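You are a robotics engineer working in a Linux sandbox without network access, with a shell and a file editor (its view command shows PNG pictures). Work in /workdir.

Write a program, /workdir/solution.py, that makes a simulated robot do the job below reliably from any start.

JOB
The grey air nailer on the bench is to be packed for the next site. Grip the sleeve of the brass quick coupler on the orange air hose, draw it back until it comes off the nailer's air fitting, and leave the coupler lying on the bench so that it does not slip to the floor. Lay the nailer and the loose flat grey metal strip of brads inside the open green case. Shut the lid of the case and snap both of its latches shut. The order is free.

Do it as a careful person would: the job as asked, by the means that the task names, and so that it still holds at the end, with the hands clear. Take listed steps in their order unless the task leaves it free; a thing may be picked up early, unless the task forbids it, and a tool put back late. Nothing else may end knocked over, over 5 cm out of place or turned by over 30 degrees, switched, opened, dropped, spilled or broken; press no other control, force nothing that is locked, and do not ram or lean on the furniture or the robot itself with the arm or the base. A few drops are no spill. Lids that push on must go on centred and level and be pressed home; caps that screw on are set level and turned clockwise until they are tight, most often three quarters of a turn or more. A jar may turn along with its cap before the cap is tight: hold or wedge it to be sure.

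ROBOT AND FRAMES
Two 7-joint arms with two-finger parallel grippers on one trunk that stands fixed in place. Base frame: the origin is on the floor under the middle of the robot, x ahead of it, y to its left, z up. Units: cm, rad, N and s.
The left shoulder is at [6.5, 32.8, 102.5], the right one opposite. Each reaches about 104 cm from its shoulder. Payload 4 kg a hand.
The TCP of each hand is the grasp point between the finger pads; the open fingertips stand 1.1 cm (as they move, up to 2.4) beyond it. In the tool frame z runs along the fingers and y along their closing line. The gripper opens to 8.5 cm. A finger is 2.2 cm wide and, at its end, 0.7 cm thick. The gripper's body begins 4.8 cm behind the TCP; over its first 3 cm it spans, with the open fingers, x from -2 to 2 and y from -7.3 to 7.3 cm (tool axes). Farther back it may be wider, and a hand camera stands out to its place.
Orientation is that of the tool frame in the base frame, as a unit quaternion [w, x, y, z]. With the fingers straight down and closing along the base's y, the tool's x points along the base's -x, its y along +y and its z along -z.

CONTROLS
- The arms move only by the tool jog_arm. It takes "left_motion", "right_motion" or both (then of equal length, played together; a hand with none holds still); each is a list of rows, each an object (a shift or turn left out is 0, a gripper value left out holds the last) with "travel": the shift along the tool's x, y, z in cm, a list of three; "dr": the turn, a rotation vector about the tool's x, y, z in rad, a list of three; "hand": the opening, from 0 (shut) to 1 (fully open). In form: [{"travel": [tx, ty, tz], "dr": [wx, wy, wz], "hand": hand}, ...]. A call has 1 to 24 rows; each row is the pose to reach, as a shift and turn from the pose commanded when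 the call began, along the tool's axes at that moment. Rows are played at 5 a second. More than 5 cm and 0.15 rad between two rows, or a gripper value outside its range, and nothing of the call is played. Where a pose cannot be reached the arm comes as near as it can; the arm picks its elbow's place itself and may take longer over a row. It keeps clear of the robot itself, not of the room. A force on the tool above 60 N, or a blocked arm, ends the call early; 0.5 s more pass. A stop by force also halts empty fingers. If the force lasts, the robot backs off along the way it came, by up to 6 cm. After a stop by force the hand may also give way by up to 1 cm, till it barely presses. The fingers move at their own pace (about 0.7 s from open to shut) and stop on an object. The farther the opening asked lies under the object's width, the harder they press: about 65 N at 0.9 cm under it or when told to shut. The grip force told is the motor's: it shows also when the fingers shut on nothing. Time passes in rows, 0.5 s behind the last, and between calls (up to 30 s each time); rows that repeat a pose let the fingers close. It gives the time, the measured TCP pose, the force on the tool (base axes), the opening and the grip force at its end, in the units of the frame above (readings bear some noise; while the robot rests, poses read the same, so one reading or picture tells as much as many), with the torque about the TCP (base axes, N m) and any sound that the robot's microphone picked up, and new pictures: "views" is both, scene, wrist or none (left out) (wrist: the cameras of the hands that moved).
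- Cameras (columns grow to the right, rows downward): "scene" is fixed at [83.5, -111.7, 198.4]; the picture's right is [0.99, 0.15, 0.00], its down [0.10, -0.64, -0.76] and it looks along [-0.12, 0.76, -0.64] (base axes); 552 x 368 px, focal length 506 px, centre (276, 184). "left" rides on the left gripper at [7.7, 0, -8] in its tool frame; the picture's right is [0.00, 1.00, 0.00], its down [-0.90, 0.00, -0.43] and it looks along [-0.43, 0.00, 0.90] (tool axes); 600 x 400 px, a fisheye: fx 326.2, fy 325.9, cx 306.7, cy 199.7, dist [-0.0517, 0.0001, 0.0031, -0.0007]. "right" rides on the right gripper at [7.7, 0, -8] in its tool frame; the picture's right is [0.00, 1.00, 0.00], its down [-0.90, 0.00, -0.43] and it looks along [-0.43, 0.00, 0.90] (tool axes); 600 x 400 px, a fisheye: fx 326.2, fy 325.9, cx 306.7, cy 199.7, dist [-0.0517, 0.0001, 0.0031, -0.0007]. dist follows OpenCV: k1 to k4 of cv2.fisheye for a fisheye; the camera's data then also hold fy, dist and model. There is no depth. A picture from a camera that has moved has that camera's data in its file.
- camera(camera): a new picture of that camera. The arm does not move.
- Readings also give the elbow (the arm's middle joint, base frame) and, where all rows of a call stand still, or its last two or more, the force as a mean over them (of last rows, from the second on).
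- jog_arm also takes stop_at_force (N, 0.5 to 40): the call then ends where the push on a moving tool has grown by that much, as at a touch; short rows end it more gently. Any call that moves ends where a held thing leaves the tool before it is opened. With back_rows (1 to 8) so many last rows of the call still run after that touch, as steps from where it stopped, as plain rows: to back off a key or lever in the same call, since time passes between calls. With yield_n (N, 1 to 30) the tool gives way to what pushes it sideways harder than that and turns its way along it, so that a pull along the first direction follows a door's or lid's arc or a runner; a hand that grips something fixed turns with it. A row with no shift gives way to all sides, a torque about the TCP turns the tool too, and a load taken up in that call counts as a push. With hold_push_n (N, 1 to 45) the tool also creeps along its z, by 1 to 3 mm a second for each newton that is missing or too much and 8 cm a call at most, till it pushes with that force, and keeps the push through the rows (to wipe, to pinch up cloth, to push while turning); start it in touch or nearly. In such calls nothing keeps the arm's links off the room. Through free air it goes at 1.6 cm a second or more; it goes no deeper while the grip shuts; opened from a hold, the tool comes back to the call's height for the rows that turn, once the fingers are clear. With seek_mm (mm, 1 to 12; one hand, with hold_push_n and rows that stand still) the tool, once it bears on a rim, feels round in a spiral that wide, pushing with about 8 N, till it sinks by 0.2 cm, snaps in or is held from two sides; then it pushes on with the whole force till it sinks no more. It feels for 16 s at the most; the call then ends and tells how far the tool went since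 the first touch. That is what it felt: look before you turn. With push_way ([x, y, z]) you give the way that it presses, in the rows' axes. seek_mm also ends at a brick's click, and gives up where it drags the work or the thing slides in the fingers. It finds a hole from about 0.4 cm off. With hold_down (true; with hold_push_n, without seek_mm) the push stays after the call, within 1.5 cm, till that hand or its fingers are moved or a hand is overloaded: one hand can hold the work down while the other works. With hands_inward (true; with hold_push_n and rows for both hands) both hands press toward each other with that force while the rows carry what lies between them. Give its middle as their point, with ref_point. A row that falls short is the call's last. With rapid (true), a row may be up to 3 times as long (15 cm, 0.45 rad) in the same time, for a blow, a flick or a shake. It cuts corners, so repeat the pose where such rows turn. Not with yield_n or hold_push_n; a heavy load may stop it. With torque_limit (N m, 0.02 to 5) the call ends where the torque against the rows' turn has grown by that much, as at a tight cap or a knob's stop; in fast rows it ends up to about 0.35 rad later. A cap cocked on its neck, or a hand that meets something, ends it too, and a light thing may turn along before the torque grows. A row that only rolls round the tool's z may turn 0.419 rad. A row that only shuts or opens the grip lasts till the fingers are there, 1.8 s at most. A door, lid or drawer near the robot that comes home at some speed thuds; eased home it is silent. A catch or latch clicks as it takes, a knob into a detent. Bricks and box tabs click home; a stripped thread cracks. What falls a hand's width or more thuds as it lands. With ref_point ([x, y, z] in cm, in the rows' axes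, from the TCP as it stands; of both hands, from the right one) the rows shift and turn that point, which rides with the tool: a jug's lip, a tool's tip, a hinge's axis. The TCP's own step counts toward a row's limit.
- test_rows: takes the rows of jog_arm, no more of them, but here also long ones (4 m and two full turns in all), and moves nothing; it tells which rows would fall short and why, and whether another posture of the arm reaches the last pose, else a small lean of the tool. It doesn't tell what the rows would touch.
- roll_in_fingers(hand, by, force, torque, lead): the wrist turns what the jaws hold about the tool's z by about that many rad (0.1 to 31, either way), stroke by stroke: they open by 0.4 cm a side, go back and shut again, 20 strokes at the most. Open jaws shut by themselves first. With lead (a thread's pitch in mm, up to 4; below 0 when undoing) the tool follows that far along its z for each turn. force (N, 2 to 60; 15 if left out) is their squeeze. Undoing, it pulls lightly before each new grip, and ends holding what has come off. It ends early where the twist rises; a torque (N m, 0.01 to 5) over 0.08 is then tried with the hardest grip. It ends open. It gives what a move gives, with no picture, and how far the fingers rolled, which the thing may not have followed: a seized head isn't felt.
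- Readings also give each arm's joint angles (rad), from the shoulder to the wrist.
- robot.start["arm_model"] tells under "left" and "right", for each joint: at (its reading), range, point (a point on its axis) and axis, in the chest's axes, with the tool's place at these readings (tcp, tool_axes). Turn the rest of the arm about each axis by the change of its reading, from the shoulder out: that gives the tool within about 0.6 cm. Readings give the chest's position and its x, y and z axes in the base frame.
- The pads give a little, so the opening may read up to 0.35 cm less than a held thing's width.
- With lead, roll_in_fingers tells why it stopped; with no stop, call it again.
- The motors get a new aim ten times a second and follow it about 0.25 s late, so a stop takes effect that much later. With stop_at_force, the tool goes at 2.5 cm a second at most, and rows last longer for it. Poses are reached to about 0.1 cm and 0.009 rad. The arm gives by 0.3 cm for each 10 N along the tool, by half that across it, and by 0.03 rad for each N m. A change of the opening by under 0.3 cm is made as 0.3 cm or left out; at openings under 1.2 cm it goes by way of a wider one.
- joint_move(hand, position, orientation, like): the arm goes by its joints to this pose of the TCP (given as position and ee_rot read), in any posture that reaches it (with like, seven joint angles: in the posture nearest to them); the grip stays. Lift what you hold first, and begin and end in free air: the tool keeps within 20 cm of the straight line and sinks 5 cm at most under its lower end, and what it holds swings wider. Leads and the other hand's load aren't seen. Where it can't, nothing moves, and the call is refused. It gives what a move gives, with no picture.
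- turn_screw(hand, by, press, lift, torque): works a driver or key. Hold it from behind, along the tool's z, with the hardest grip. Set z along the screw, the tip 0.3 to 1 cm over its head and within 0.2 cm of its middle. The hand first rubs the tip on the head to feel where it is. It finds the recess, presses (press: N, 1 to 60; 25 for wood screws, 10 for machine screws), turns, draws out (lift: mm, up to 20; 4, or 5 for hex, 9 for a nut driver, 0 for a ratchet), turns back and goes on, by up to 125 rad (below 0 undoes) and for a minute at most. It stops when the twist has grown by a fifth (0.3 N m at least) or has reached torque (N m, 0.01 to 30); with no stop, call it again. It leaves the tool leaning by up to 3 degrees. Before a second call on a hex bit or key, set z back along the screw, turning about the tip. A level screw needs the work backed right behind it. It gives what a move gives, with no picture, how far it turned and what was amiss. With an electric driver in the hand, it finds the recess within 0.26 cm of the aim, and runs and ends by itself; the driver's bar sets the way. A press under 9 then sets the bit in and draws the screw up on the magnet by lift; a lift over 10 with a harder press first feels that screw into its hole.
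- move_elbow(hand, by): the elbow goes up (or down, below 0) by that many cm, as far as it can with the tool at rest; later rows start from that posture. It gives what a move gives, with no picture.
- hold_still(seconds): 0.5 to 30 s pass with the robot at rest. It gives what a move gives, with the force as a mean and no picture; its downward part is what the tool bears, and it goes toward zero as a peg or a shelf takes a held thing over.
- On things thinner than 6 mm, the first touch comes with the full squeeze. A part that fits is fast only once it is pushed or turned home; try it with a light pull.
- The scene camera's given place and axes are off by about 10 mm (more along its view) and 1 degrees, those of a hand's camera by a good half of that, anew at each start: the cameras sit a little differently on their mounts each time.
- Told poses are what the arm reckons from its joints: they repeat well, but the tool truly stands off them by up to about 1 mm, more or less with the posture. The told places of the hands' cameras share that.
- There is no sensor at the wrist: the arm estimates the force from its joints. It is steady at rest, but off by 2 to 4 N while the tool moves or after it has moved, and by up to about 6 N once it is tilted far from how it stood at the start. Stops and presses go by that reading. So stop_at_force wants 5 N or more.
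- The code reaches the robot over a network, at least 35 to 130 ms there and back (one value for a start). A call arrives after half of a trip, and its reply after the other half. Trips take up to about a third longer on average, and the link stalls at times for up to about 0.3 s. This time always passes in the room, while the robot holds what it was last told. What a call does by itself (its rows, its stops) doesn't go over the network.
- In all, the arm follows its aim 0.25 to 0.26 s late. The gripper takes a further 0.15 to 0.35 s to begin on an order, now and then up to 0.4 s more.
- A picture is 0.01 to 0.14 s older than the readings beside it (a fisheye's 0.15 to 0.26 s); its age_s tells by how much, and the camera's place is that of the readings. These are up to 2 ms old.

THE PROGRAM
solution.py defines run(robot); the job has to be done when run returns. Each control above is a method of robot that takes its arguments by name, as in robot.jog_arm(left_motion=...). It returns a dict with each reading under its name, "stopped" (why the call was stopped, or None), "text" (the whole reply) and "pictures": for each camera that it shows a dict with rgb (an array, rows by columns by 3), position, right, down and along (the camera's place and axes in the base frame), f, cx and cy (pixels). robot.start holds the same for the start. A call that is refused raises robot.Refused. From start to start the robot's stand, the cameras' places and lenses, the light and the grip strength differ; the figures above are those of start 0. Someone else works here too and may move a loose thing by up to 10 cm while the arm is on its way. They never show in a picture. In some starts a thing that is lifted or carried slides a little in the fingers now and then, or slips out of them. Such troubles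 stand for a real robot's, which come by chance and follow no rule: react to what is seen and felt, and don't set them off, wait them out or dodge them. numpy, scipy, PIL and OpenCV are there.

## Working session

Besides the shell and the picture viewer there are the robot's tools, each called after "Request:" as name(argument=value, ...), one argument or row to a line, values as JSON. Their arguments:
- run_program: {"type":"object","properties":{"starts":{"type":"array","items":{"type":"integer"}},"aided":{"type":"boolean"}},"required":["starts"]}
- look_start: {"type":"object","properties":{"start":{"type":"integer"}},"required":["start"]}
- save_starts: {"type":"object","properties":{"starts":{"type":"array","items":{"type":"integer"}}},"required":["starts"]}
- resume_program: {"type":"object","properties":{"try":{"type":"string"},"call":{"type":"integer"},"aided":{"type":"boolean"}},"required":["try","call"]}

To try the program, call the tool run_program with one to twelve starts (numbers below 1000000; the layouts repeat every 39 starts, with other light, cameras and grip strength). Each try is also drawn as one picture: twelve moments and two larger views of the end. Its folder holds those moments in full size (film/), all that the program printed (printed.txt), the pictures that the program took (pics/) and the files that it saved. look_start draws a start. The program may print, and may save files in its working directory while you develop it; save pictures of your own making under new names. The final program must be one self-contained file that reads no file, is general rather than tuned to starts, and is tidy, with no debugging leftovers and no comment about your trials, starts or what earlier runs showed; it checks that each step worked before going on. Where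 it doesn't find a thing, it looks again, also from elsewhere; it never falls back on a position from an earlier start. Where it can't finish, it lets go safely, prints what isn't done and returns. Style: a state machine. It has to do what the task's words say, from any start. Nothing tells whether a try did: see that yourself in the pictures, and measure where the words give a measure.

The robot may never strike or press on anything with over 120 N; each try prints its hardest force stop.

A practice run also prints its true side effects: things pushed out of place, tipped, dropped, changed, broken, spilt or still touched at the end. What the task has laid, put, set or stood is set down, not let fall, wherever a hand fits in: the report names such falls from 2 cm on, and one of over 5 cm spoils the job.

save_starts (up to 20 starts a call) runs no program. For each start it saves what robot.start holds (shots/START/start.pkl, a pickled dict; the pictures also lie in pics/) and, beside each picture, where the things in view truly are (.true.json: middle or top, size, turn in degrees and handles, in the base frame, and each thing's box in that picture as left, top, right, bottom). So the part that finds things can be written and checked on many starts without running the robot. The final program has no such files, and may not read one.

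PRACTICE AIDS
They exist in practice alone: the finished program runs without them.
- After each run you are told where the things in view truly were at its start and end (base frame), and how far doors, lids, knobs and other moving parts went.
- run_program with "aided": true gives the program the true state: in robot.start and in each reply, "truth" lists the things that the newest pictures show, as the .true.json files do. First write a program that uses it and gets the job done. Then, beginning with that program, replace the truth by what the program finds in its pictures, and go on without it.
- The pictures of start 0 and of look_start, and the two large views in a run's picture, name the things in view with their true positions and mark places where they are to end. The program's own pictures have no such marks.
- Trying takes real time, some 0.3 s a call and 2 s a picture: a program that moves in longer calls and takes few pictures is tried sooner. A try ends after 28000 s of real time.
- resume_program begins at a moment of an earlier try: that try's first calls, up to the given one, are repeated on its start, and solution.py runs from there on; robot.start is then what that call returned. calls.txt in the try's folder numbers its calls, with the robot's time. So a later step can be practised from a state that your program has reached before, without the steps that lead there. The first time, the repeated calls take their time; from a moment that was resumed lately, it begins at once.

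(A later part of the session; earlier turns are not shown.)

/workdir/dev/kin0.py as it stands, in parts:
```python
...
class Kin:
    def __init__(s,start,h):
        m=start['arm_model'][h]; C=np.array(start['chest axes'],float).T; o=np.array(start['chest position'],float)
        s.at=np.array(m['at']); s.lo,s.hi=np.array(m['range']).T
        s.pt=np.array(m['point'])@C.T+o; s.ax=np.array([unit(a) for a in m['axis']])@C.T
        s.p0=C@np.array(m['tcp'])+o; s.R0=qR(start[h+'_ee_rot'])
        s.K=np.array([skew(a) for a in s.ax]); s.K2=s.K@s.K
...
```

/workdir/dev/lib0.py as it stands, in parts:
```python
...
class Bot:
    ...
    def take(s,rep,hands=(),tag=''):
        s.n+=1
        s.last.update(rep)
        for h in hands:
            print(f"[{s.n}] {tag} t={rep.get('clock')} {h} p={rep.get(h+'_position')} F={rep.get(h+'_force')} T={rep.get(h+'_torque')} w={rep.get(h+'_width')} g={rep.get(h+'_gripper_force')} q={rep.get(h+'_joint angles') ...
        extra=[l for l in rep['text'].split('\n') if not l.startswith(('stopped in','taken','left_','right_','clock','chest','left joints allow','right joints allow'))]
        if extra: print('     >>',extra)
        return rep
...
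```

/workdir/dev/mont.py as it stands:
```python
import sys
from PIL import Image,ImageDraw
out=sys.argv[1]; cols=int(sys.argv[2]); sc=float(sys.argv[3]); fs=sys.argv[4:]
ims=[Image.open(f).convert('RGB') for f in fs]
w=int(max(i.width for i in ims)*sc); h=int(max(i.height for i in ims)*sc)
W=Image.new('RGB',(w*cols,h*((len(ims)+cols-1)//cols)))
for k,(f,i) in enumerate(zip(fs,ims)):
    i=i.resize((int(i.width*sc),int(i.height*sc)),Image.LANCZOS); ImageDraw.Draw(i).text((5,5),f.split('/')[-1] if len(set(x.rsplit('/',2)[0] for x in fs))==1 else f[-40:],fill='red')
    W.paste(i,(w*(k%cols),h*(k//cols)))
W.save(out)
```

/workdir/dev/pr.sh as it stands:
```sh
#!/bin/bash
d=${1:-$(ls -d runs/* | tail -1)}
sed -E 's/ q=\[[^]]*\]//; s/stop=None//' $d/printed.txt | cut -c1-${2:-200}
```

Request:
resume_program(
  try="008_start1",
  call=46,
  aided=true,
)

```text
start 1: the program crashed; ended at 80 s after 2 calls; force stops 0; side effects: none; picture: runs/009_start1/film.png
truly, at the start (base frame, cm): air hose coupler middle [44.5, -8.5, 93.0], turned -180.0 degrees; brad nailer middle [40.5, -20.9, 93.0], turned -180.0 degrees; sanding case middle [39.5, -59.8, 94.2], turned -72.0 degrees; brad strip middle [29.0, -7.0, 90.1], turned 90.0 degrees; sanding case lid middle [57.4, -54.0, 111.7], turned to 100.0 degrees (shut 0.0, open 100.0); sanding case latch middle [22.9, -53.9, 95.7], turned to 70.0 degrees (shut 0.0, open 70.0); sanding case latch middle [29.5, -74.4, 95.7], turned to 70.0 degrees (shut 0.0, open 70.0); nailer safety nose middle [31.0, -28.0, 93.0], slid to -0.0 (shut 0.0, open 0.7); nailer trigger middle [41.2, -23.3, 93.0], slid to -0.0 (shut 0.0, open 0.7); nailer magazine cover middle [34.2, -19.4, 93.8], slid to 0.0 (shut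 0.0, open 12.5); driver bit middle [69.4, -32.3, 121.5], turned -24.0 degrees; carpenter pencil middle [74.4, -43.4, 121.6], turned -88.0 degrees; carpenter pencil middle [68.5, -61.7, 121.6], turned -84.0 degrees
truly, at the end (base frame, cm): air hose coupler middle [44.5, -8.5, 93.0], turned -180.0 degrees; brad nailer middle [40.5, -20.9, 93.0], turned -180.0 degrees; sanding case middle [39.5, -59.8, 94.2], turned -72.0 degrees; brad strip middle [36.7, -50.2, 90.5], turned -162.0 degrees; sanding case lid middle [41.9, -59.0, 99.2], turned to -0.0 degrees (shut 0.0, open 100.0); sanding case latch middle [22.9, -53.9, 95.7], turned to 70.0 degrees (shut 0.0, open 70.0); sanding case latch middle [29.6, -74.4, 95.7], turned to 70.0 degrees (shut 0.0, open 70.0); banded shelf rail middle [33.0, -102.0, 92.5], turned -88.0 degrees; nailer safety nose middle [31.0, -28.0, 93.0], slid to -0.0 (shut 0.0, open 0.7)
truly, parts that move: sanding case lid turns from 0 (shut) to 100 (open) degrees: 100 at the start, -0 to 100 on the way, -0 at the end; sanding case latch turns from 0 (shut) to 70 (open) degrees: 70 at the start, 70 to 70 on the way, 70 at the end; sanding case latch turns from 0 (shut) to 70 (open) degrees: 70 at the start, 70 to 70 on the way, 70 at the end; nailer safety nose slides from 0 (shut) to 7 (open) mm: -0 at the start, -0 to -0 on the way, -0 at the end; nailer trigger slides from 0 (shut) to 7 (open) mm: -0 at the start, -0 to -0 on the way, -0 at the end; nailer magazine cover slides from 0 (shut) to 125 (open) mm: 0 at the start, 0 to 0 on the way, 0 at the end; sanding case latch turns from 0 (shut) to 70 (open) degrees: 70 at the start, 70 to 70 on the way, 70 at the end; sanding case latch turns from 0 (shut) to 70 (open) degrees: 70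 at the start, 70 to 70 on the way, 70 at the end
[1]  t=78.5 right p=[21.46, -65.45, 99.99] F=[0.5, 1.1, -0.2] T=[-0.03, 0.09, -0.24] w=3.01 g=0.0 q=[0.382, -1.073, 1.623, 2.073, 0.026, 0.834, 0.005] stop=None
     truth sanding case [39.5, -59.8, 94.2] -72.0 0 None
     truth sanding case lid [41.9, -59.0, 99.2] None None -0.0
     truth sanding case latch [22.9, -53.9, 95.7] None None 70.0
     truth sanding case latch [29.6, -74.4, 95.7] None None 70.0
[2]  t=79.8 right p=[21.49, -65.44, 112.0] F=[0.2, 0.8, -1.3] T=[-0.02, 0.1, -0.18] w=3.01 g=0.1 q=[0.309, -0.904, 1.407, 1.888, -0.126, 1.065, -0.126] stop=None
Traceback (most recent call last):
  File "solution.py", line 187, in run
    pl.travel(h,[edge(X,-37,14),edge(X,-37,4),arc(X,-10),arc(X,90),edge(-X,-37,4)])
    ~~~~~~~~~^^^^^^^^^^^^^^^^^^^^^^^^^^^^^^^^^^^^^^^^^^^^^^^^^^^^^^^^^^^^^^^^^^^^^^
  File "solution.py", line 145, in travel
    q1,c=s.posture(h,path); k=s.kin[h]; R=s.route(h,q1); print('   route',R)
                                          ~~~~~~~^^^^^^
  File "solution.py", line 137, in route
    need=min(6,s.clear(h,q0).min()-0.5,s.clear(h,q1).min()-0.5)
                                       ~~~~~~~^^^^^^
  File "solution.py", line 109, in clear
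    X=s.kin[h].balls(Q); o='left' if h=='right' else 'right'
  File "solution.py", line 96, in balls
    tp,tR,P,A=s.fk(Q); f=np.array([.2,.4,.6,.8,1])[None,:,None]
              ~~~~^^^
  File "solution.py", line 76, in fk
    Q=np.atleast_2d(Q); n=len(Q); d=Q-s.at
                                    ~^~~~~
TypeError: unsupported operand type(s) for -: 'NoneType' and 'float'
```

```bash
cd /workdir; dev/pr.sh | sed -E 's/ T=\[[^]]*\]//; s/stopped in //; s/truth sanding case//; s/ right p=/ /' | cut -c1-120 | grep -v 'None None 70.0' | head -120
```

```text
[1]  t=78.5 [21.46, -65.45, 99.99] F=[0.5, 1.1, -0.2] w=3.01 g=0.0 
      [39.5, -59.8, 94.2] -72.0 0 None
      lid [41.9, -59.0, 99.2] None None -0.0
[2]  t=79.8 [21.49, -65.44, 112.0] F=[0.2, 0.8, -1.3] w=3.01 g=0.1 
Traceback (most recent call last):
  File "solution.py", line 187, in run
    pl.travel(h,[edge(X,-37,14),edge(X,-37,4),arc(X,-10),arc(X,90),edge(-X,-37,4)])
    ~~~~~~~~~^^^^^^^^^^^^^^^^^^^^^^^^^^^^^^^^^^^^^^^^^^^^^^^^^^^^^^^^^^^^^^^^^^^^^^
  File "solution.py", line 145, in travel
    q1,c=s.posture(h,path); k=s.kin[h]; R=s.route(h,q1); print('   route',R)
                                          ~~~~~~~^^^^^^
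  File "solution.py", line 137, in route
    need=min(6,s.clear(h,q0).min()-0.5,s.clear(h,q1).min()-0.5)
                                       ~~~~~~~^^^^^^
  File "solution.py", line 109, in clear
    X=s.kin[h].balls(Q); o='left' if h=='right' else 'right'
  File "solution.py", line 96, in balls
    tp,tR,P,A=s.fk(Q); f=np.array([.2,.4,.6,.8,1])[None,:,None]
              ~~~~^^^
  File "solution.py", line 76, in fk
    Q=np.atleast_2d(Q); n=len(Q); d=Q-s.at
                                    ~^~~~~
TypeError: unsupported operand type(s) for -: 'NoneType' and 'float'
```

```bash
cd /workdir; sed -i "s/s.R0=qR(start\[h+'_ee_rot'\])/s.R0=Rot.from_matrix(C@np.array(m['tool_axes']).T).as_matrix()/" dev/kin0.py; cat dev/lib0.py dev/kin0.py dev/e6.py > solution.py
```

```text
(no output)
```

Request:
resume_program(
  try="008_start1",
  call=46,
  aided=true,
)

```text
start 1: the program ran to its end; ended at 133 s after 46 calls; force stops 0; side effects: sanding case lid is still touched; picture: runs/010_start1/film.png
truly, at the start (base frame, cm): air hose coupler middle [44.5, -8.5, 93.0], turned -180.0 degrees; brad nailer middle [40.5, -20.9, 93.0], turned -180.0 degrees; sanding case middle [39.5, -59.8, 94.2], turned -72.0 degrees; brad strip middle [29.0, -7.0, 90.1], turned 90.0 degrees; sanding case lid middle [57.4, -54.0, 111.7], turned to 100.0 degrees (shut 0.0, open 100.0); sanding case latch middle [22.9, -53.9, 95.7], turned to 70.0 degrees (shut 0.0, open 70.0); sanding case latch middle [29.5, -74.4, 95.7], turned to 70.0 degrees (shut 0.0, open 70.0); nailer safety nose middle [31.0, -28.0, 93.0], slid to -0.0 (shut 0.0, open 0.7); nailer trigger middle [41.2, -23.3, 93.0], slid to -0.0 (shut 0.0, open 0.7); nailer magazine cover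 middle [34.2, -19.4, 93.8], slid to 0.0 (shut 0.0, open 12.5); driver bit middle [69.4, -32.3, 121.5], turned -24.0 degrees; carpenter pencil middle [74.4, -43.4, 121.6], turned -88.0 degrees; carpenter pencil middle [68.5, -61.7, 121.6], turned -84.0 degrees
truly, at the end (base frame, cm): air hose coupler middle [44.5, -8.5, 93.0], turned -180.0 degrees; brad nailer middle [40.5, -20.9, 93.0], turned -180.0 degrees; sanding case middle [40.8, -59.5, 94.2], turned -73.0 degrees; sanding case lid middle [43.2, -58.8, 99.2], turned to -0.0 degrees (shut 0.0, open 100.0); sanding case latch middle [26.1, -52.6, 98.2], turned to 4.4 degrees (shut 0.0, open 70.0); sanding case latch middle [30.5, -73.9, 95.7], turned to 70.0 degrees (shut 0.0, open 70.0); nailer safety nose middle [31.0, -28.0, 93.0], slid to -0.0 (shut 0.0, open 0.7); banded shelf rail middle [33.0, -102.0, 92.5], turned -88.0 degrees; nailer magazine cover middle [34.2, -19.4, 93.8], slid to 0.0 (shut 0.0, open 12.5); carpenter pencil middle [68.5, -61.7, 121.6], turned -84.0 degrees; driver bit middle [69.4, -32.3, 121.5], turned -24.0 degrees; carpenter pencil middle [74.4, -43.4, 121.6], turned -88.0 degrees; battery charger middle [58.0, -94.0, 92.2], turned -90.0 degrees; carpenter pencil middle [72.6, -61.7, 121.6], turned -90.0 degrees
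truly, parts that move: sanding case lid turns from 0 (shut) to 100 (open) degrees: 100 at the start, -0 to 100 on the way, -0 at the end; sanding case latch turns from 0 (shut) to 70 (open) degrees: 70 at the start, 70 to 70 on the way, 70 at the end; sanding case latch turns from 0 (shut) to 70 (open) degrees: 70 at the start, 70 to 70 on the way, 70 at the end; nailer safety nose slides from 0 (shut) to 7 (open) mm: -0 at the start, -0 to -0 on the way, -0 at the end; nailer trigger slides from 0 (shut) to 7 (open) mm: -0 at the start, -0 to -0 on the way, -0 at the end; nailer magazine cover slides from 0 (shut) to 125 (open) mm: 0 at the start, 0 to 0 on the way, 0 at the end; sanding case latch turns from 0 (shut) to 70 (open) degrees: 70 at the start, 70 to 70 on the way, 70 at the end; sanding case latch turns from 0 (shut) to 70 (open) degrees: 70 at the start, 70 to 70 on the way, 70 at the end
5, 1.662, 1.614, 0.188, 1.094, 1.346] stop=None
     truth sanding case latch [26.1, -52.6, 98.2] None None 4.4
     truth sanding case latch [30.5, -73.9, 95.7] None None 70.0
      el 79 F [ 0.89 -0.5   0.  ] L [-0.5  3.   4.7] p [0.02 0.02 0.01]
[41]  t=129.3 right p=[29.12, -74.5, 101.2] F=[1.0, -0.2, 0.2] T=[-0.07, 0.21, 0.06] w=0.0 g=44.8 q=[0.831, -1.114, 1.662, 1.62, 0.187, 1.089, 1.342] stop=None
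     truth sanding case latch [26.1, -52.6, 98.2] None None 4.4
     truth sanding case latch [30.5, -73.9, 95.7] None None 70.0
      el 82 F [0.5  0.89 0.2 ] L [-0.31  2.94  4.8 ] p [-0.03  0.04 -0.02]
[42]  t=130.1 right p=[29.39, -74.43, 101.22] F=[0.8, -0.9, 0.3] T=[-0.03, 0.27, 0.08] w=0.0 g=44.6 q=[0.834, -1.112, 1.662, 1.621, 0.187, 1.084, 1.34] stop=None
     truth sanding case latch [26.1, -52.6, 98.2] None None 4.4
     truth sanding case latch [30.5, -73.9, 95.7] None None 70.0
      el 85 F [1.1  0.48 0.3 ] L [-0.28  3.03  4.6 ] p [-0.02  0.05 -0.04]
[43]  t=130.8 right p=[29.6, -74.35, 101.22] F=[1.1, -1.3, -0.1] T=[0.07, 0.31, 0.24] w=0.0 g=44.9 q=[0.838, -1.11, 1.662, 1.625, 0.187, 1.077, 1.337] stop=None
     truth sanding case latch [26.1, -52.6, 98.2] None None 4.4
     truth sanding case latch [30.5, -73.9, 95.7] None None 70.0
      el 88 F [ 1.58  0.64 -0.1 ] L [-0.18  3.    4.7 ] p [-0.03 -0.   -0.05]
[44]  t=131.6 right p=[29.89, -74.28, 101.26] F=[0.1, -0.3, -0.9] T=[0.01, 0.07, 0.04] w=0.0 g=44.8 q=[0.843, -1.108, 1.662, 1.628, 0.187, 1.072, 1.333] stop=None
     truth sanding case latch [26.1, -52.6, 98.2] None None 4.4
     truth sanding case latch [30.5, -73.9, 95.7] None None 70.0
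      el 91 F [ 0.32  0.   -0.9 ] L [-0.31  2.94  4.5 ] p [-0.    0.02 -0.01]
[45]  t=132.3 right p=[30.15, -74.15, 101.26] F=[-1.0, 0.1, 0.0] T=[-0.15, 0.12, -0.07] w=0.0 g=45.1 q=[0.845, -1.107, 1.662, 1.634, 0.187, 1.065, 1.33] stop=None
     truth sanding case latch [26.1, -52.6, 98.2] None None 4.4
     truth sanding case latch [30.5, -73.9, 95.7] None None 70.0
      el 94 F [-0.4  -0.92  0.  ] L [-0.34  3.16  4.6 ] p [-0.05  0.03 -0.  ]
[46]  t=133.3 right p=[24.48, -76.0, 101.26] F=[-1.1, -0.2, -1.4] T=[0.09, -0.09, -0.03] w=0.0 g=44.6 q=[0.768, -1.136, 1.663, 1.552, 0.19, 1.201, 1.398] stop=None
     truth sanding case [40.8, -59.5, 94.2] -73.0 0 None
     truth sanding case lid [43.2, -58.8, 99.2] None None -0.0
     truth sanding case latch [26.1, -52.6, 98.2] None None 4.4
     truth sanding case latch [30.5, -73.9, 95.7] None None 70.0
```

```bash
cd /workdir; dev/pr.sh | sed -E 's/ T=\[[^]]*\]//; s/stopped in //; s/truth sanding case//; s/ right p=/ /' | cut -c1-120 | grep -v 'None None 70.0' | grep -v 'w=0.0 g=3' | head -120
```

```text
[1]  t=78.4 [21.42, -65.44, 100.0] F=[0.8, 1.2, 0.2] w=3.01 g=0.0 
      [39.5, -59.8, 94.2] -72.0 0 None
      lid [41.9, -59.0, 99.2] None None -0.0
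[2]  t=79.6 [21.48, -65.4, 112.02] F=[0.0, 1.4, -1.0] w=3.01 g=0.1 
   posture right cost=5.7 err=0.000 marg=0.27 clr=10.0 mv=0.17 end=[ 0.73 -1.22  1.78  1.54  0.22  1.21  1.55]
   route [array([ 0.15, -1.01,  1.42,  2.02,  0.04,  1.26,  1.49])]
[3] jmove t=85.0 [13.58, -56.83, 104.43] F=[-0.9, -1.2, -1.2] w=3.01 g=0.0 
      wanted [ 0.15 -1.01  1.42  2.02  0.04  1.26  1.49]
[4]  t=86.3 [13.59, -56.84, 104.44] F=[-0.8, -1.3, -1.2] w=0.0 g=45.0 
[5]  t=87.5 [13.62, -56.86, 94.49] F=[0.1, -0.3, -0.5] w=0.0 g=45.0 
   posture left cost=1.8 err=0.000 marg=0.68 clr=11.8 mv=0.12 end=[ 1.15  0.89 -0.01  0.91 -0.    0.47  0.01]
   route [array([ 1.15,  0.86, -0.  ,  0.71, -0.  ,  0.7 ,  0.01])]
[6] jmove t=90.9 left p=[51.9, 24.52, 125.5] F=[-1.2, -0.4, 0.3] w=8.53 g=0.1 
      wanted [-0.86  0.09 -0.95  1.28 -0.19  1.31 -1.8 ]
[7] jmove t=94.3 left p=[64.15, -2.87, 122.32] F=[0.7, -0.7, -0.3] w=8.53 g=0.1 
      wanted [ 0.14  0.48 -0.48  1.   -0.1   1.01 -0.89]
[8] jmove t=97.6 left p=[41.22, -46.53, 110.12] F=[1.2, -1.7, -0.2] w=8.53 g=0.0 
      wanted [ 1.15  0.86 -0.    0.71 -0.    0.7   0.01]
[9]  t=99.5 left p=[41.22, -46.52, 110.15] F=[1.3, -0.5, -0.7] w=0.0 g=45.0 
[10]  t=104.1 left p=[41.25, -46.5, 102.05] F=[0.6, -1.7, 0.8] w=0.0 g=46.0 stop=row 2 (left hand): the force on the too
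[11]  t=104.8 left p=[41.26, -46.51, 102.05] F=[0.8, -1.0, 4.8] w=0.0 g=45.8 
[12]  t=105.8 [18.23, -55.27, 95.05] F=[0.2, -0.6, -0.7] w=0.0 g=45.5 
      el -10 F [ 0.63  0.   -0.7 ] L [0.85 0.35 5.3 ] p [-0.09  0.11 -0.01]
[13]  t=106.5 [18.17, -55.39, 96.95] F=[0.4, -1.1, -1.0] w=0.0 g=44.7 
      latch [22.9, -53.8, 95.9] None None 65.6
      el 10 F [ 1.17  0.04 -1.  ] L [0.95 0.32 5.2 ] p [0.01 0.02 0.05]
[14]  t=107.4 [18.78, -55.14, 98.65] F=[0.4, -0.4, -0.8] w=0.0 g=45.9 
      latch [23.2, -53.8, 96.8] None None 47.3
      el 30 F [ 0.5   0.26 -0.8 ] L [0.95 0.32 5.3 ] p [-0.04  0.05  0.02]
[15]  t=108.2 [19.85, -54.77, 100.03] F=[0.3, 0.4, -1.2] w=0.0 g=44.6 
      latch [23.7, -53.6, 97.6] None None 28.2
      el 50 F [-0.29  0.41 -1.2 ] L [0.73 0.29 5.1 ] p [-0.06 -0.01 -0.01]
[16]  t=109.0 [19.28, -54.97, 99.41] F=[-1.2, -0.9, -0.1] w=0.0 g=45.1 
      latch [23.7, -53.6, 97.6] None None 28.2
      el 40 F [ 0.49 -1.42 -0.1 ] L [0.85 0.35 5.2 ] p [-0.05  0.04  0.03]
[17]  t=109.7 [20.65, -54.55, 100.56] F=[0.5, -0.3, 0.3] w=0.0 g=44.8 
      latch [24.1, -53.5, 97.9] None None 17.5
      el 60 F [0.44 0.38 0.3 ] L [1.17 0.36 5.3 ] p [-0.02  0.07 -0.01]
[18]  t=110.4 [21.02, -54.46, 100.75] F=[0.3, -0.1, 0.5] w=0.0 g=45.7 
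      latch [24.3, -53.4, 98.0] None None 13.1
      el 65 F [0.19 0.25 0.5 ] L [0.73 0.29 5.2 ] p [ 0.    0.04 -0.03]
[19]  t=111.2 [21.44, -54.29, 100.98] F=[-0.2, 0.5, 0.0] w=0.0 g=44.6 
      latch [24.7, -53.3, 98.2] None None 4.4
      el 70 F [-0.54 -0.04  0.  ] L [0.88 0.45 5.1 ] p [-0.03  0.06  0.02]
[20]  t=112.0 [21.62, -54.22, 101.08] F=[0.1, -0.1, 0.0] w=0.0 g=44.7 
      latch [24.7, -53.3, 98.2] None None 4.4
      el 73 F [0.13 0.06 0.  ] L [0.98 0.42 5.2 ] p [-0.04 -0.01  0.04]
[21]  t=112.7 [21.78, -54.2, 101.09] F=[-3.5, -1.0, -0.5] w=0.0 g=45.6 
      latch [24.7, -53.3, 98.2] None None 4.0
      el 76 F [-0.13 -3.64 -0.5 ] L [0.91 0.54 5.1 ] p [-0.01 -0.12 -0.03]
[22]  t=113.5 [22.03, -54.12, 101.15] F=[-3.6, -0.6, 0.0] w=0.0 g=45.7 
      latch [25.0, -53.1, 98.2] None None 4.0
      el 79 F [-0.54 -3.61  0.  ] L [1.53 2.45 5.3 ] p [-0.01 -0.13 -0.03]
[23]  t=114.2 [22.25, -54.04, 101.2] F=[-5.5, -1.8, 0.2] w=0.0 g=45.4 
      latch [25.2, -53.0, 98.2] None None 3.8
      el 82 F [ 0.01 -5.79  0.2 ] L [0.52 2.57 4.7 ] p [-0.01 -0.17 -0.02]
[24]  t=115.0 [22.48, -53.97, 101.22] F=[-6.7, -1.9, -0.3] w=0.0 g=45.5 
      latch [25.4, -53.0, 98.2] None None 3.8
      el 85 F [-0.26 -6.96 -0.3 ] L [0.3  2.53 5.2 ] p [-0.01 -0.2  -0.04]
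[25]  t=115.7 [22.74, -53.84, 101.23] F=[-6.3, -1.1, -0.7] w=0.0 g=45.5 
      latch [25.6, -52.8, 98.2] None None 3.7
      el 88 F [-0.9  -6.33 -0.7 ] L [0.67 3.36 4.7 ] p [-0.05 -0.19 -0.04]
[26]  t=116.5 [23.02, -53.74, 101.24] F=[-6.0, -1.4, -0.2] w=0.0 g=46.3 
      latch [25.9, -52.7, 98.2] None None 3.7
      el 91 F [-0.52 -6.14 -0.2 ] L [1.14 3.52 4.4 ] p [-0.06 -0.17 -0.03]
[27]  t=117.2 [23.23, -53.66, 101.26] F=[-6.1, -1.5, -0.3] w=0.0 g=45.6 
      latch [26.1, -52.6, 98.2] None None 3.7
      el 94 F [-0.46 -6.26 -0.3 ] L [1.11 3.42 4.4 ] p [-0.07 -0.22 -0.  ]
[28]  t=118.2 [17.8, -55.47, 101.28] F=[-0.6, -0.3, -1.3] w=0.0 g=45.2 
      [40.8, -59.5, 94.2] -73.0 0 None
      lid [43.2, -58.8, 99.2] None None -0.0
      latch [26.1, -52.6, 98.2] None None 4.4
[29]  t=119.7 [20.32, -77.44, 100.44] F=[1.4, 0.2, 0.2] w=0.0 g=45.2 
[30]  t=120.7 [20.33, -77.34, 94.53] F=[-0.3, 0.3, -0.6] w=0.0 g=44.6 
[31]  t=121.6 [24.84, -75.89, 95.05] F=[0.1, 0.7, -1.0] w=0.0 g=44.9 
      latch [26.1, -52.6, 98.2] None None 4.4
      el -10 F [-0.63  0.31 -1.  ] L [-0.08  2.66  4.5 ] p [-0.03  0.03 -0.01]
[32]  t=122.4 [24.78, -75.9, 96.94] F=[0.7, 0.8, 0.0] w=0.0 g=44.9 
      latch [26.1, -52.6, 98.2] None None 4.4
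      el 10 F [-0.54  0.91  0.  ] L [0.04 3.04 4.5 ] p [-0.04 -0.03  0.04]
[33]  t=123.1 [25.42, -75.68, 98.72] F=[0.8, -1.0, 0.0] w=0.0 g=45.2 
      latch [26.1, -52.6, 98.2] None None 4.4
      el 30 F [1.2  0.45 0.  ] L [-0.59  3.03  4.8 ] p [-0.05  0.01  0.09]
[34]  t=123.9 [26.57, -75.34, 100.04] F=[0.4, 0.5, -0.6] w=0.0 g=45.2 
      latch [26.1, -52.6, 98.2] None None 4.4
      el 50 F [-0.35  0.53 -0.6 ] L [0.01 2.94 4.5 ] p [-0.02  0.03  0.  ]
[35]  t=124.6 [27.34, -75.1, 100.59] F=[-0.1, -0.8, 0.0] w=0.0 g=44.8 
      latch [26.1, -52.6, 98.2] None None 4.4
      el 60 F [ 0.73 -0.34  0.  ] L [-0.31  2.94  4.6 ] p [-0.01  0.08  0.02]
[36]  t=125.4 [27.71, -74.96, 100.78] F=[-0.6, -0.3, -1.0] w=0.0 g=45.1 
      latch [26.1, -52.6, 98.2] None None 4.4
      el 65 F [ 0.1  -0.66 -1.  ] L [-0.12  2.88  4.4 ] p [-0.03  0.06  0.  ]
[37]  t=126.1 [28.12, -74.78, 100.98] F=[0.6, 0.0, -0.9] w=0.0 g=45.1 
      latch [26.1, -52.6, 98.2] None None 4.4
      el 70 F [ 0.19  0.57 -0.9 ] L [-0.65  2.84  4.7 ] p [-0.08  0.08  0.02]
[38]  t=127.0 [28.37, -74.75, 101.05] F=[0.5, -1.3, -0.8] w=0.0 g=44.4 
      latch [26.1, -52.6, 98.2] None None 4.4
      el 73 F [ 1.39  0.07 -0.8 ] L [-0.28  3.03  4.5 ] p [-0.03  0.07  0.01]
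[39]  t=127.8 [28.6, -74.71, 101.19] F=[0.1, -0.5, -0.2] w=0.0 g=45.0 
      latch [26.1, -52.6, 98.2] None None 4.4
      el 76 F [ 0.51 -0.06 -0.2 ] L [-0.4   2.97  4.7 ] p [0.01 0.03 0.07]
[40]  t=128.6 [28.85, -74.64, 101.19] F=[-0.2, -1.0, 0.0] w=0.0 g=44.9 
      latch [26.1, -52.6, 98.2] None None 4.4
      el 79 F [ 0.89 -0.5   0.  ] L [-0.5  3.   4.7] p [0.02 0.02 0.01]
[41]  t=129.3 [29.12, -74.5, 101.2] F=[1.0, -0.2, 0.2] w=0.0 g=44.8 
      latch [26.1, -52.6, 98.2] None None 4.4
      el 82 F [0.5  0.89 0.2 ] L [-0.31  2.94  4.8 ] p [-0.03  0.04 -0.02]
[42]  t=130.1 [29.39, -74.43, 101.22] F=[0.8, -0.9, 0.3] w=0.0 g=44.6 
      latch [26.1, -52.6, 98.2] None None 4.4
      el 85 F [1.1  0.48 0.3 ] L [-0.28  3.03  4.6 ] p [-0.02  0.05 -0.04]
[43]  t=130.8 [29.6, -74.35, 101.22] F=[1.1, -1.3, -0.1] w=0.0 g=44.9 
      latch [26.1, -52.6, 98.2] None None 4.4
      el 88 F [ 1.58  0.64 -0.1 ] L [-0.18  3.    4.7 ] p [-0.03 -0.   -0.05]
[44]  t=131.6 [29.89, -74.28, 101.26] F=[0.1, -0.3, -0.9] w=0.0 g=44.8 
      latch [26.1, -52.6, 98.2] None None 4.4
      el 91 F [ 0.32  0.   -0.9 ] L [-0.31  2.94  4.5 ] p [-0.    0.02 -0.01]
[45]  t=132.3 [30.15, -74.15, 101.26] F=[-1.0, 0.1, 0.0] w=0.0 g=45.1 
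      latch [26.1, -52.6, 98.2] None None 4.4
      el 94 F [-0.4  -0.92  0.  ] L [-0.34  3.16  4.6 ] p [-0.05  0.03 -0.  ]
[46]  t=133.3 [24.48, -76.0, 101.26] F=[-1.1, -0.2, -1.4] w=0.0 g=44.6 
```

```bash
cd /workdir; P=runs/010_start1/pics; ls $P | grep png | tr '\n' ' '; F=($(ls $P/*right.png)); python3 dev/mont.py view/a.png 3 1 ${F[1]} ${F[2]} ${F[3]} ${F[8]} ${F[21]} ${F[-1]}
```

```text
060_right.png 061_right.png 062_right.png 065_right.png 066_right.png 072_left.png 072_scene.png 076_right.png 077_right.png 078_right.png 079_right.png 080_right.png 081_right.png 082_right.png 084_right.png 085_right.png 086_right.png 087_right.png 088_right.png 089_right.png 090_right.png 091_right.png 093_right.png 094_right.png 094_scene.png 097_right.png 098_right.png 099_right.png 100_right.png 101_right.png 103_right.png 104_right.png 105_right.png 106_right.png 107_right.png 108_right.png 109_right.png 110_right.png 111_right.png 113_right.png 114_right.png 114_scene.png 
```

View /workdir/view/a.png

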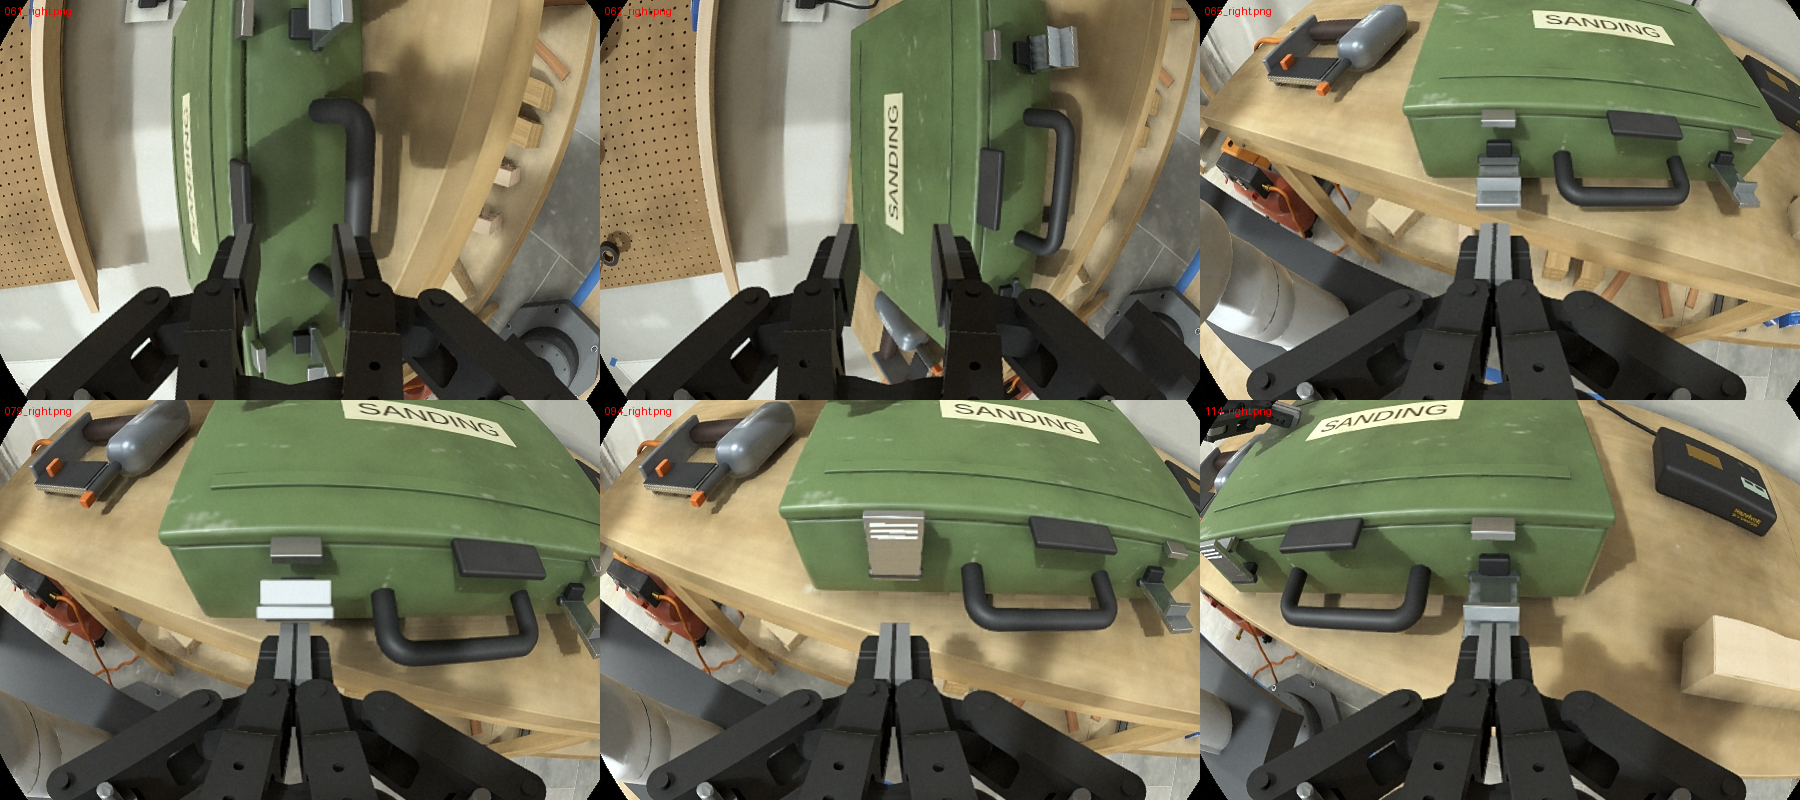

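```bash
cd /workdir; ls; ls runs dev; cat dev/lib0.py
```

```text
dev
pics
runs
shots
solution.py
start0
view
dev:
e1.py
e2.py
e3.py
e4.py
e5.py
e6.py
geo.py
kin0.py
lib0.py
mont.py
pr.sh
summ.py

runs:
003_start1
004_start1
005_start1
006_start1
007_start1
008_start1
009_start1
010_start1
import numpy as np, cv2, pickle, time
from scipy.spatial.transform import Rotation as Rot
np.set_printoptions(precision=2, suppress=True, linewidth=200)
UP=np.array([0,0,1.])
def unit(v): v=np.asarray(v,float); return v/np.linalg.norm(v)
def qR(q): return Rot.from_quat([q[1],q[2],q[3],q[0]]).as_matrix()
def Rq(R): q=Rot.from_matrix(R).as_quat(); return [float(q[3]),float(q[0]),float(q[1]),float(q[2])]
def rv(v): return Rot.from_rotvec(np.asarray(v,float)).as_matrix()
def logR(R): return Rot.from_matrix(R).as_rotvec()
def hdir(a): a=np.radians(a); return np.array([np.cos(a),np.sin(a),0])
def frame(z,x):
    z=unit(z); x=unit(np.asarray(x,float)-z*np.dot(x,z)); return np.column_stack([x,np.cross(z,x),z])
def down(xaz,tilt=0):
    # tool x toward azimuth xaz; tilt>0 leans the wrist toward the camera side
    x=hdir(xaz); t=np.radians(tilt)
    return frame(-UP*np.cos(t)-x*np.sin(t), x*np.cos(t)-UP*np.sin(t))
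class Bot:
    def __init__(s,robot):
        s.r=robot; s.last=dict(robot.start); s.cmd={}; s.n=0; s.log=[]
        for h in ('left','right'): s.cmd[h]=s.pose(h)
    def pose(s,h): return np.array(s.last[h+'_position'],float), qR(s.last[h+'_ee_rot'])
    def take(s,rep,hands=(),tag=''):
        s.n+=1
        s.last.update(rep)
        for h in hands:
            print(f"[{s.n}] {tag} t={rep.get('clock')} {h} p={rep.get(h+'_position')} F={rep.get(h+'_force')} T={rep.get(h+'_torque')} w={rep.get(h+'_width')} g={rep.get(h+'_gripper_force')} q={rep.get(h+'_joint angles')} stop={str(rep.get('stopped'))[:90]}")
        extra=[l for l in rep['text'].split('\n') if not l.startswith(('stopped in','taken','left_','right_','clock','chest','left joints allow','right joints allow'))]
        if extra: print('     >>',extra)
        return rep
    def rows(s,h,poses,grip=None):
        p0,R0=s.cmd[h]; out=[]
        for p,R in poses:
            r={'travel':[float(v) for v in R0.T@(p-p0)],'dr':[float(v) for v in logR(R0.T@R)]}
            if grip is not None: r['hand']=float(np.clip(grip/8.5,0,1))
            out.append(r)
        return out
    def line(s,h,p,R,step=4.5,rstep=0.14,start=None):
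        p0,R0=start or s.cmd[h]; p=np.asarray(p,float); w=logR(R0.T@R)
        n=max(1,int(np.ceil(max(np.linalg.norm(p-p0)/step,np.linalg.norm(w)/rstep))))
        return [(p0+(p-p0)*k/n,R0@rv(w*k/n)) for k in range(1,n+1)]
    def play(s,h,poses,grip=None,tag='',**kw):
        for i in range(0,len(poses),20):
            ch=poses[i:i+20]
            k=dict(kw)
            if i+20<len(poses): k.pop('views',None)
            rep=s.take(s.r.jog_arm(**{h+'_motion':s.rows(h,ch,grip)},**k),[h],tag)
            if rep['stopped'] or 'hold_push_n' in kw or 'yield_n' in kw or np.linalg.norm(s.pose(h)[0]-ch[-1][0])>1.5:
                s.cmd[h]=s.pose(h)
                if rep['stopped']: return rep
            else: s.cmd[h]=ch[-1]
        return rep
    def go(s,h,p,R=None,grip=None,step=4.5,rstep=0.14,**kw):
        if R is None: R=s.cmd[h][1]
        return s.play(h,s.line(h,p,R,step,rstep),grip,**kw)
    def by(s,h,d,**kw): return s.go(h,s.cmd[h][0]+np.asarray(d,float),**kw)
    def grip(s,h,w,n=1,**kw): return s.play(h,[s.cmd[h]]*n,w,**kw)
    def jmove(s,h,p,R,like=None):
        kw={} if like is None else {'like':[float(v) for v in like]}
        rep=s.take(s.r.joint_move(hand=h,position=[float(v) for v in p],orientation=Rq(R),**kw),[h],'jmove')
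        s.cmd[h]=(np.asarray(p,float),R) if not rep['stopped'] else s.pose(h)
        return rep
    def pic(s,c):
        rep=s.take(s.r.camera(camera=c),[], 'pic'); print('   pic',s.n,c); return rep
def thing(rep,name,k=0):
    L=[t for t in rep.get('truth',[]) if t['name']==name] if not isinstance(rep.get('truth'),dict) else [t for t in rep['truth']['things'] if t['name']==name]
    return L[k] if len(L)>k else None
```

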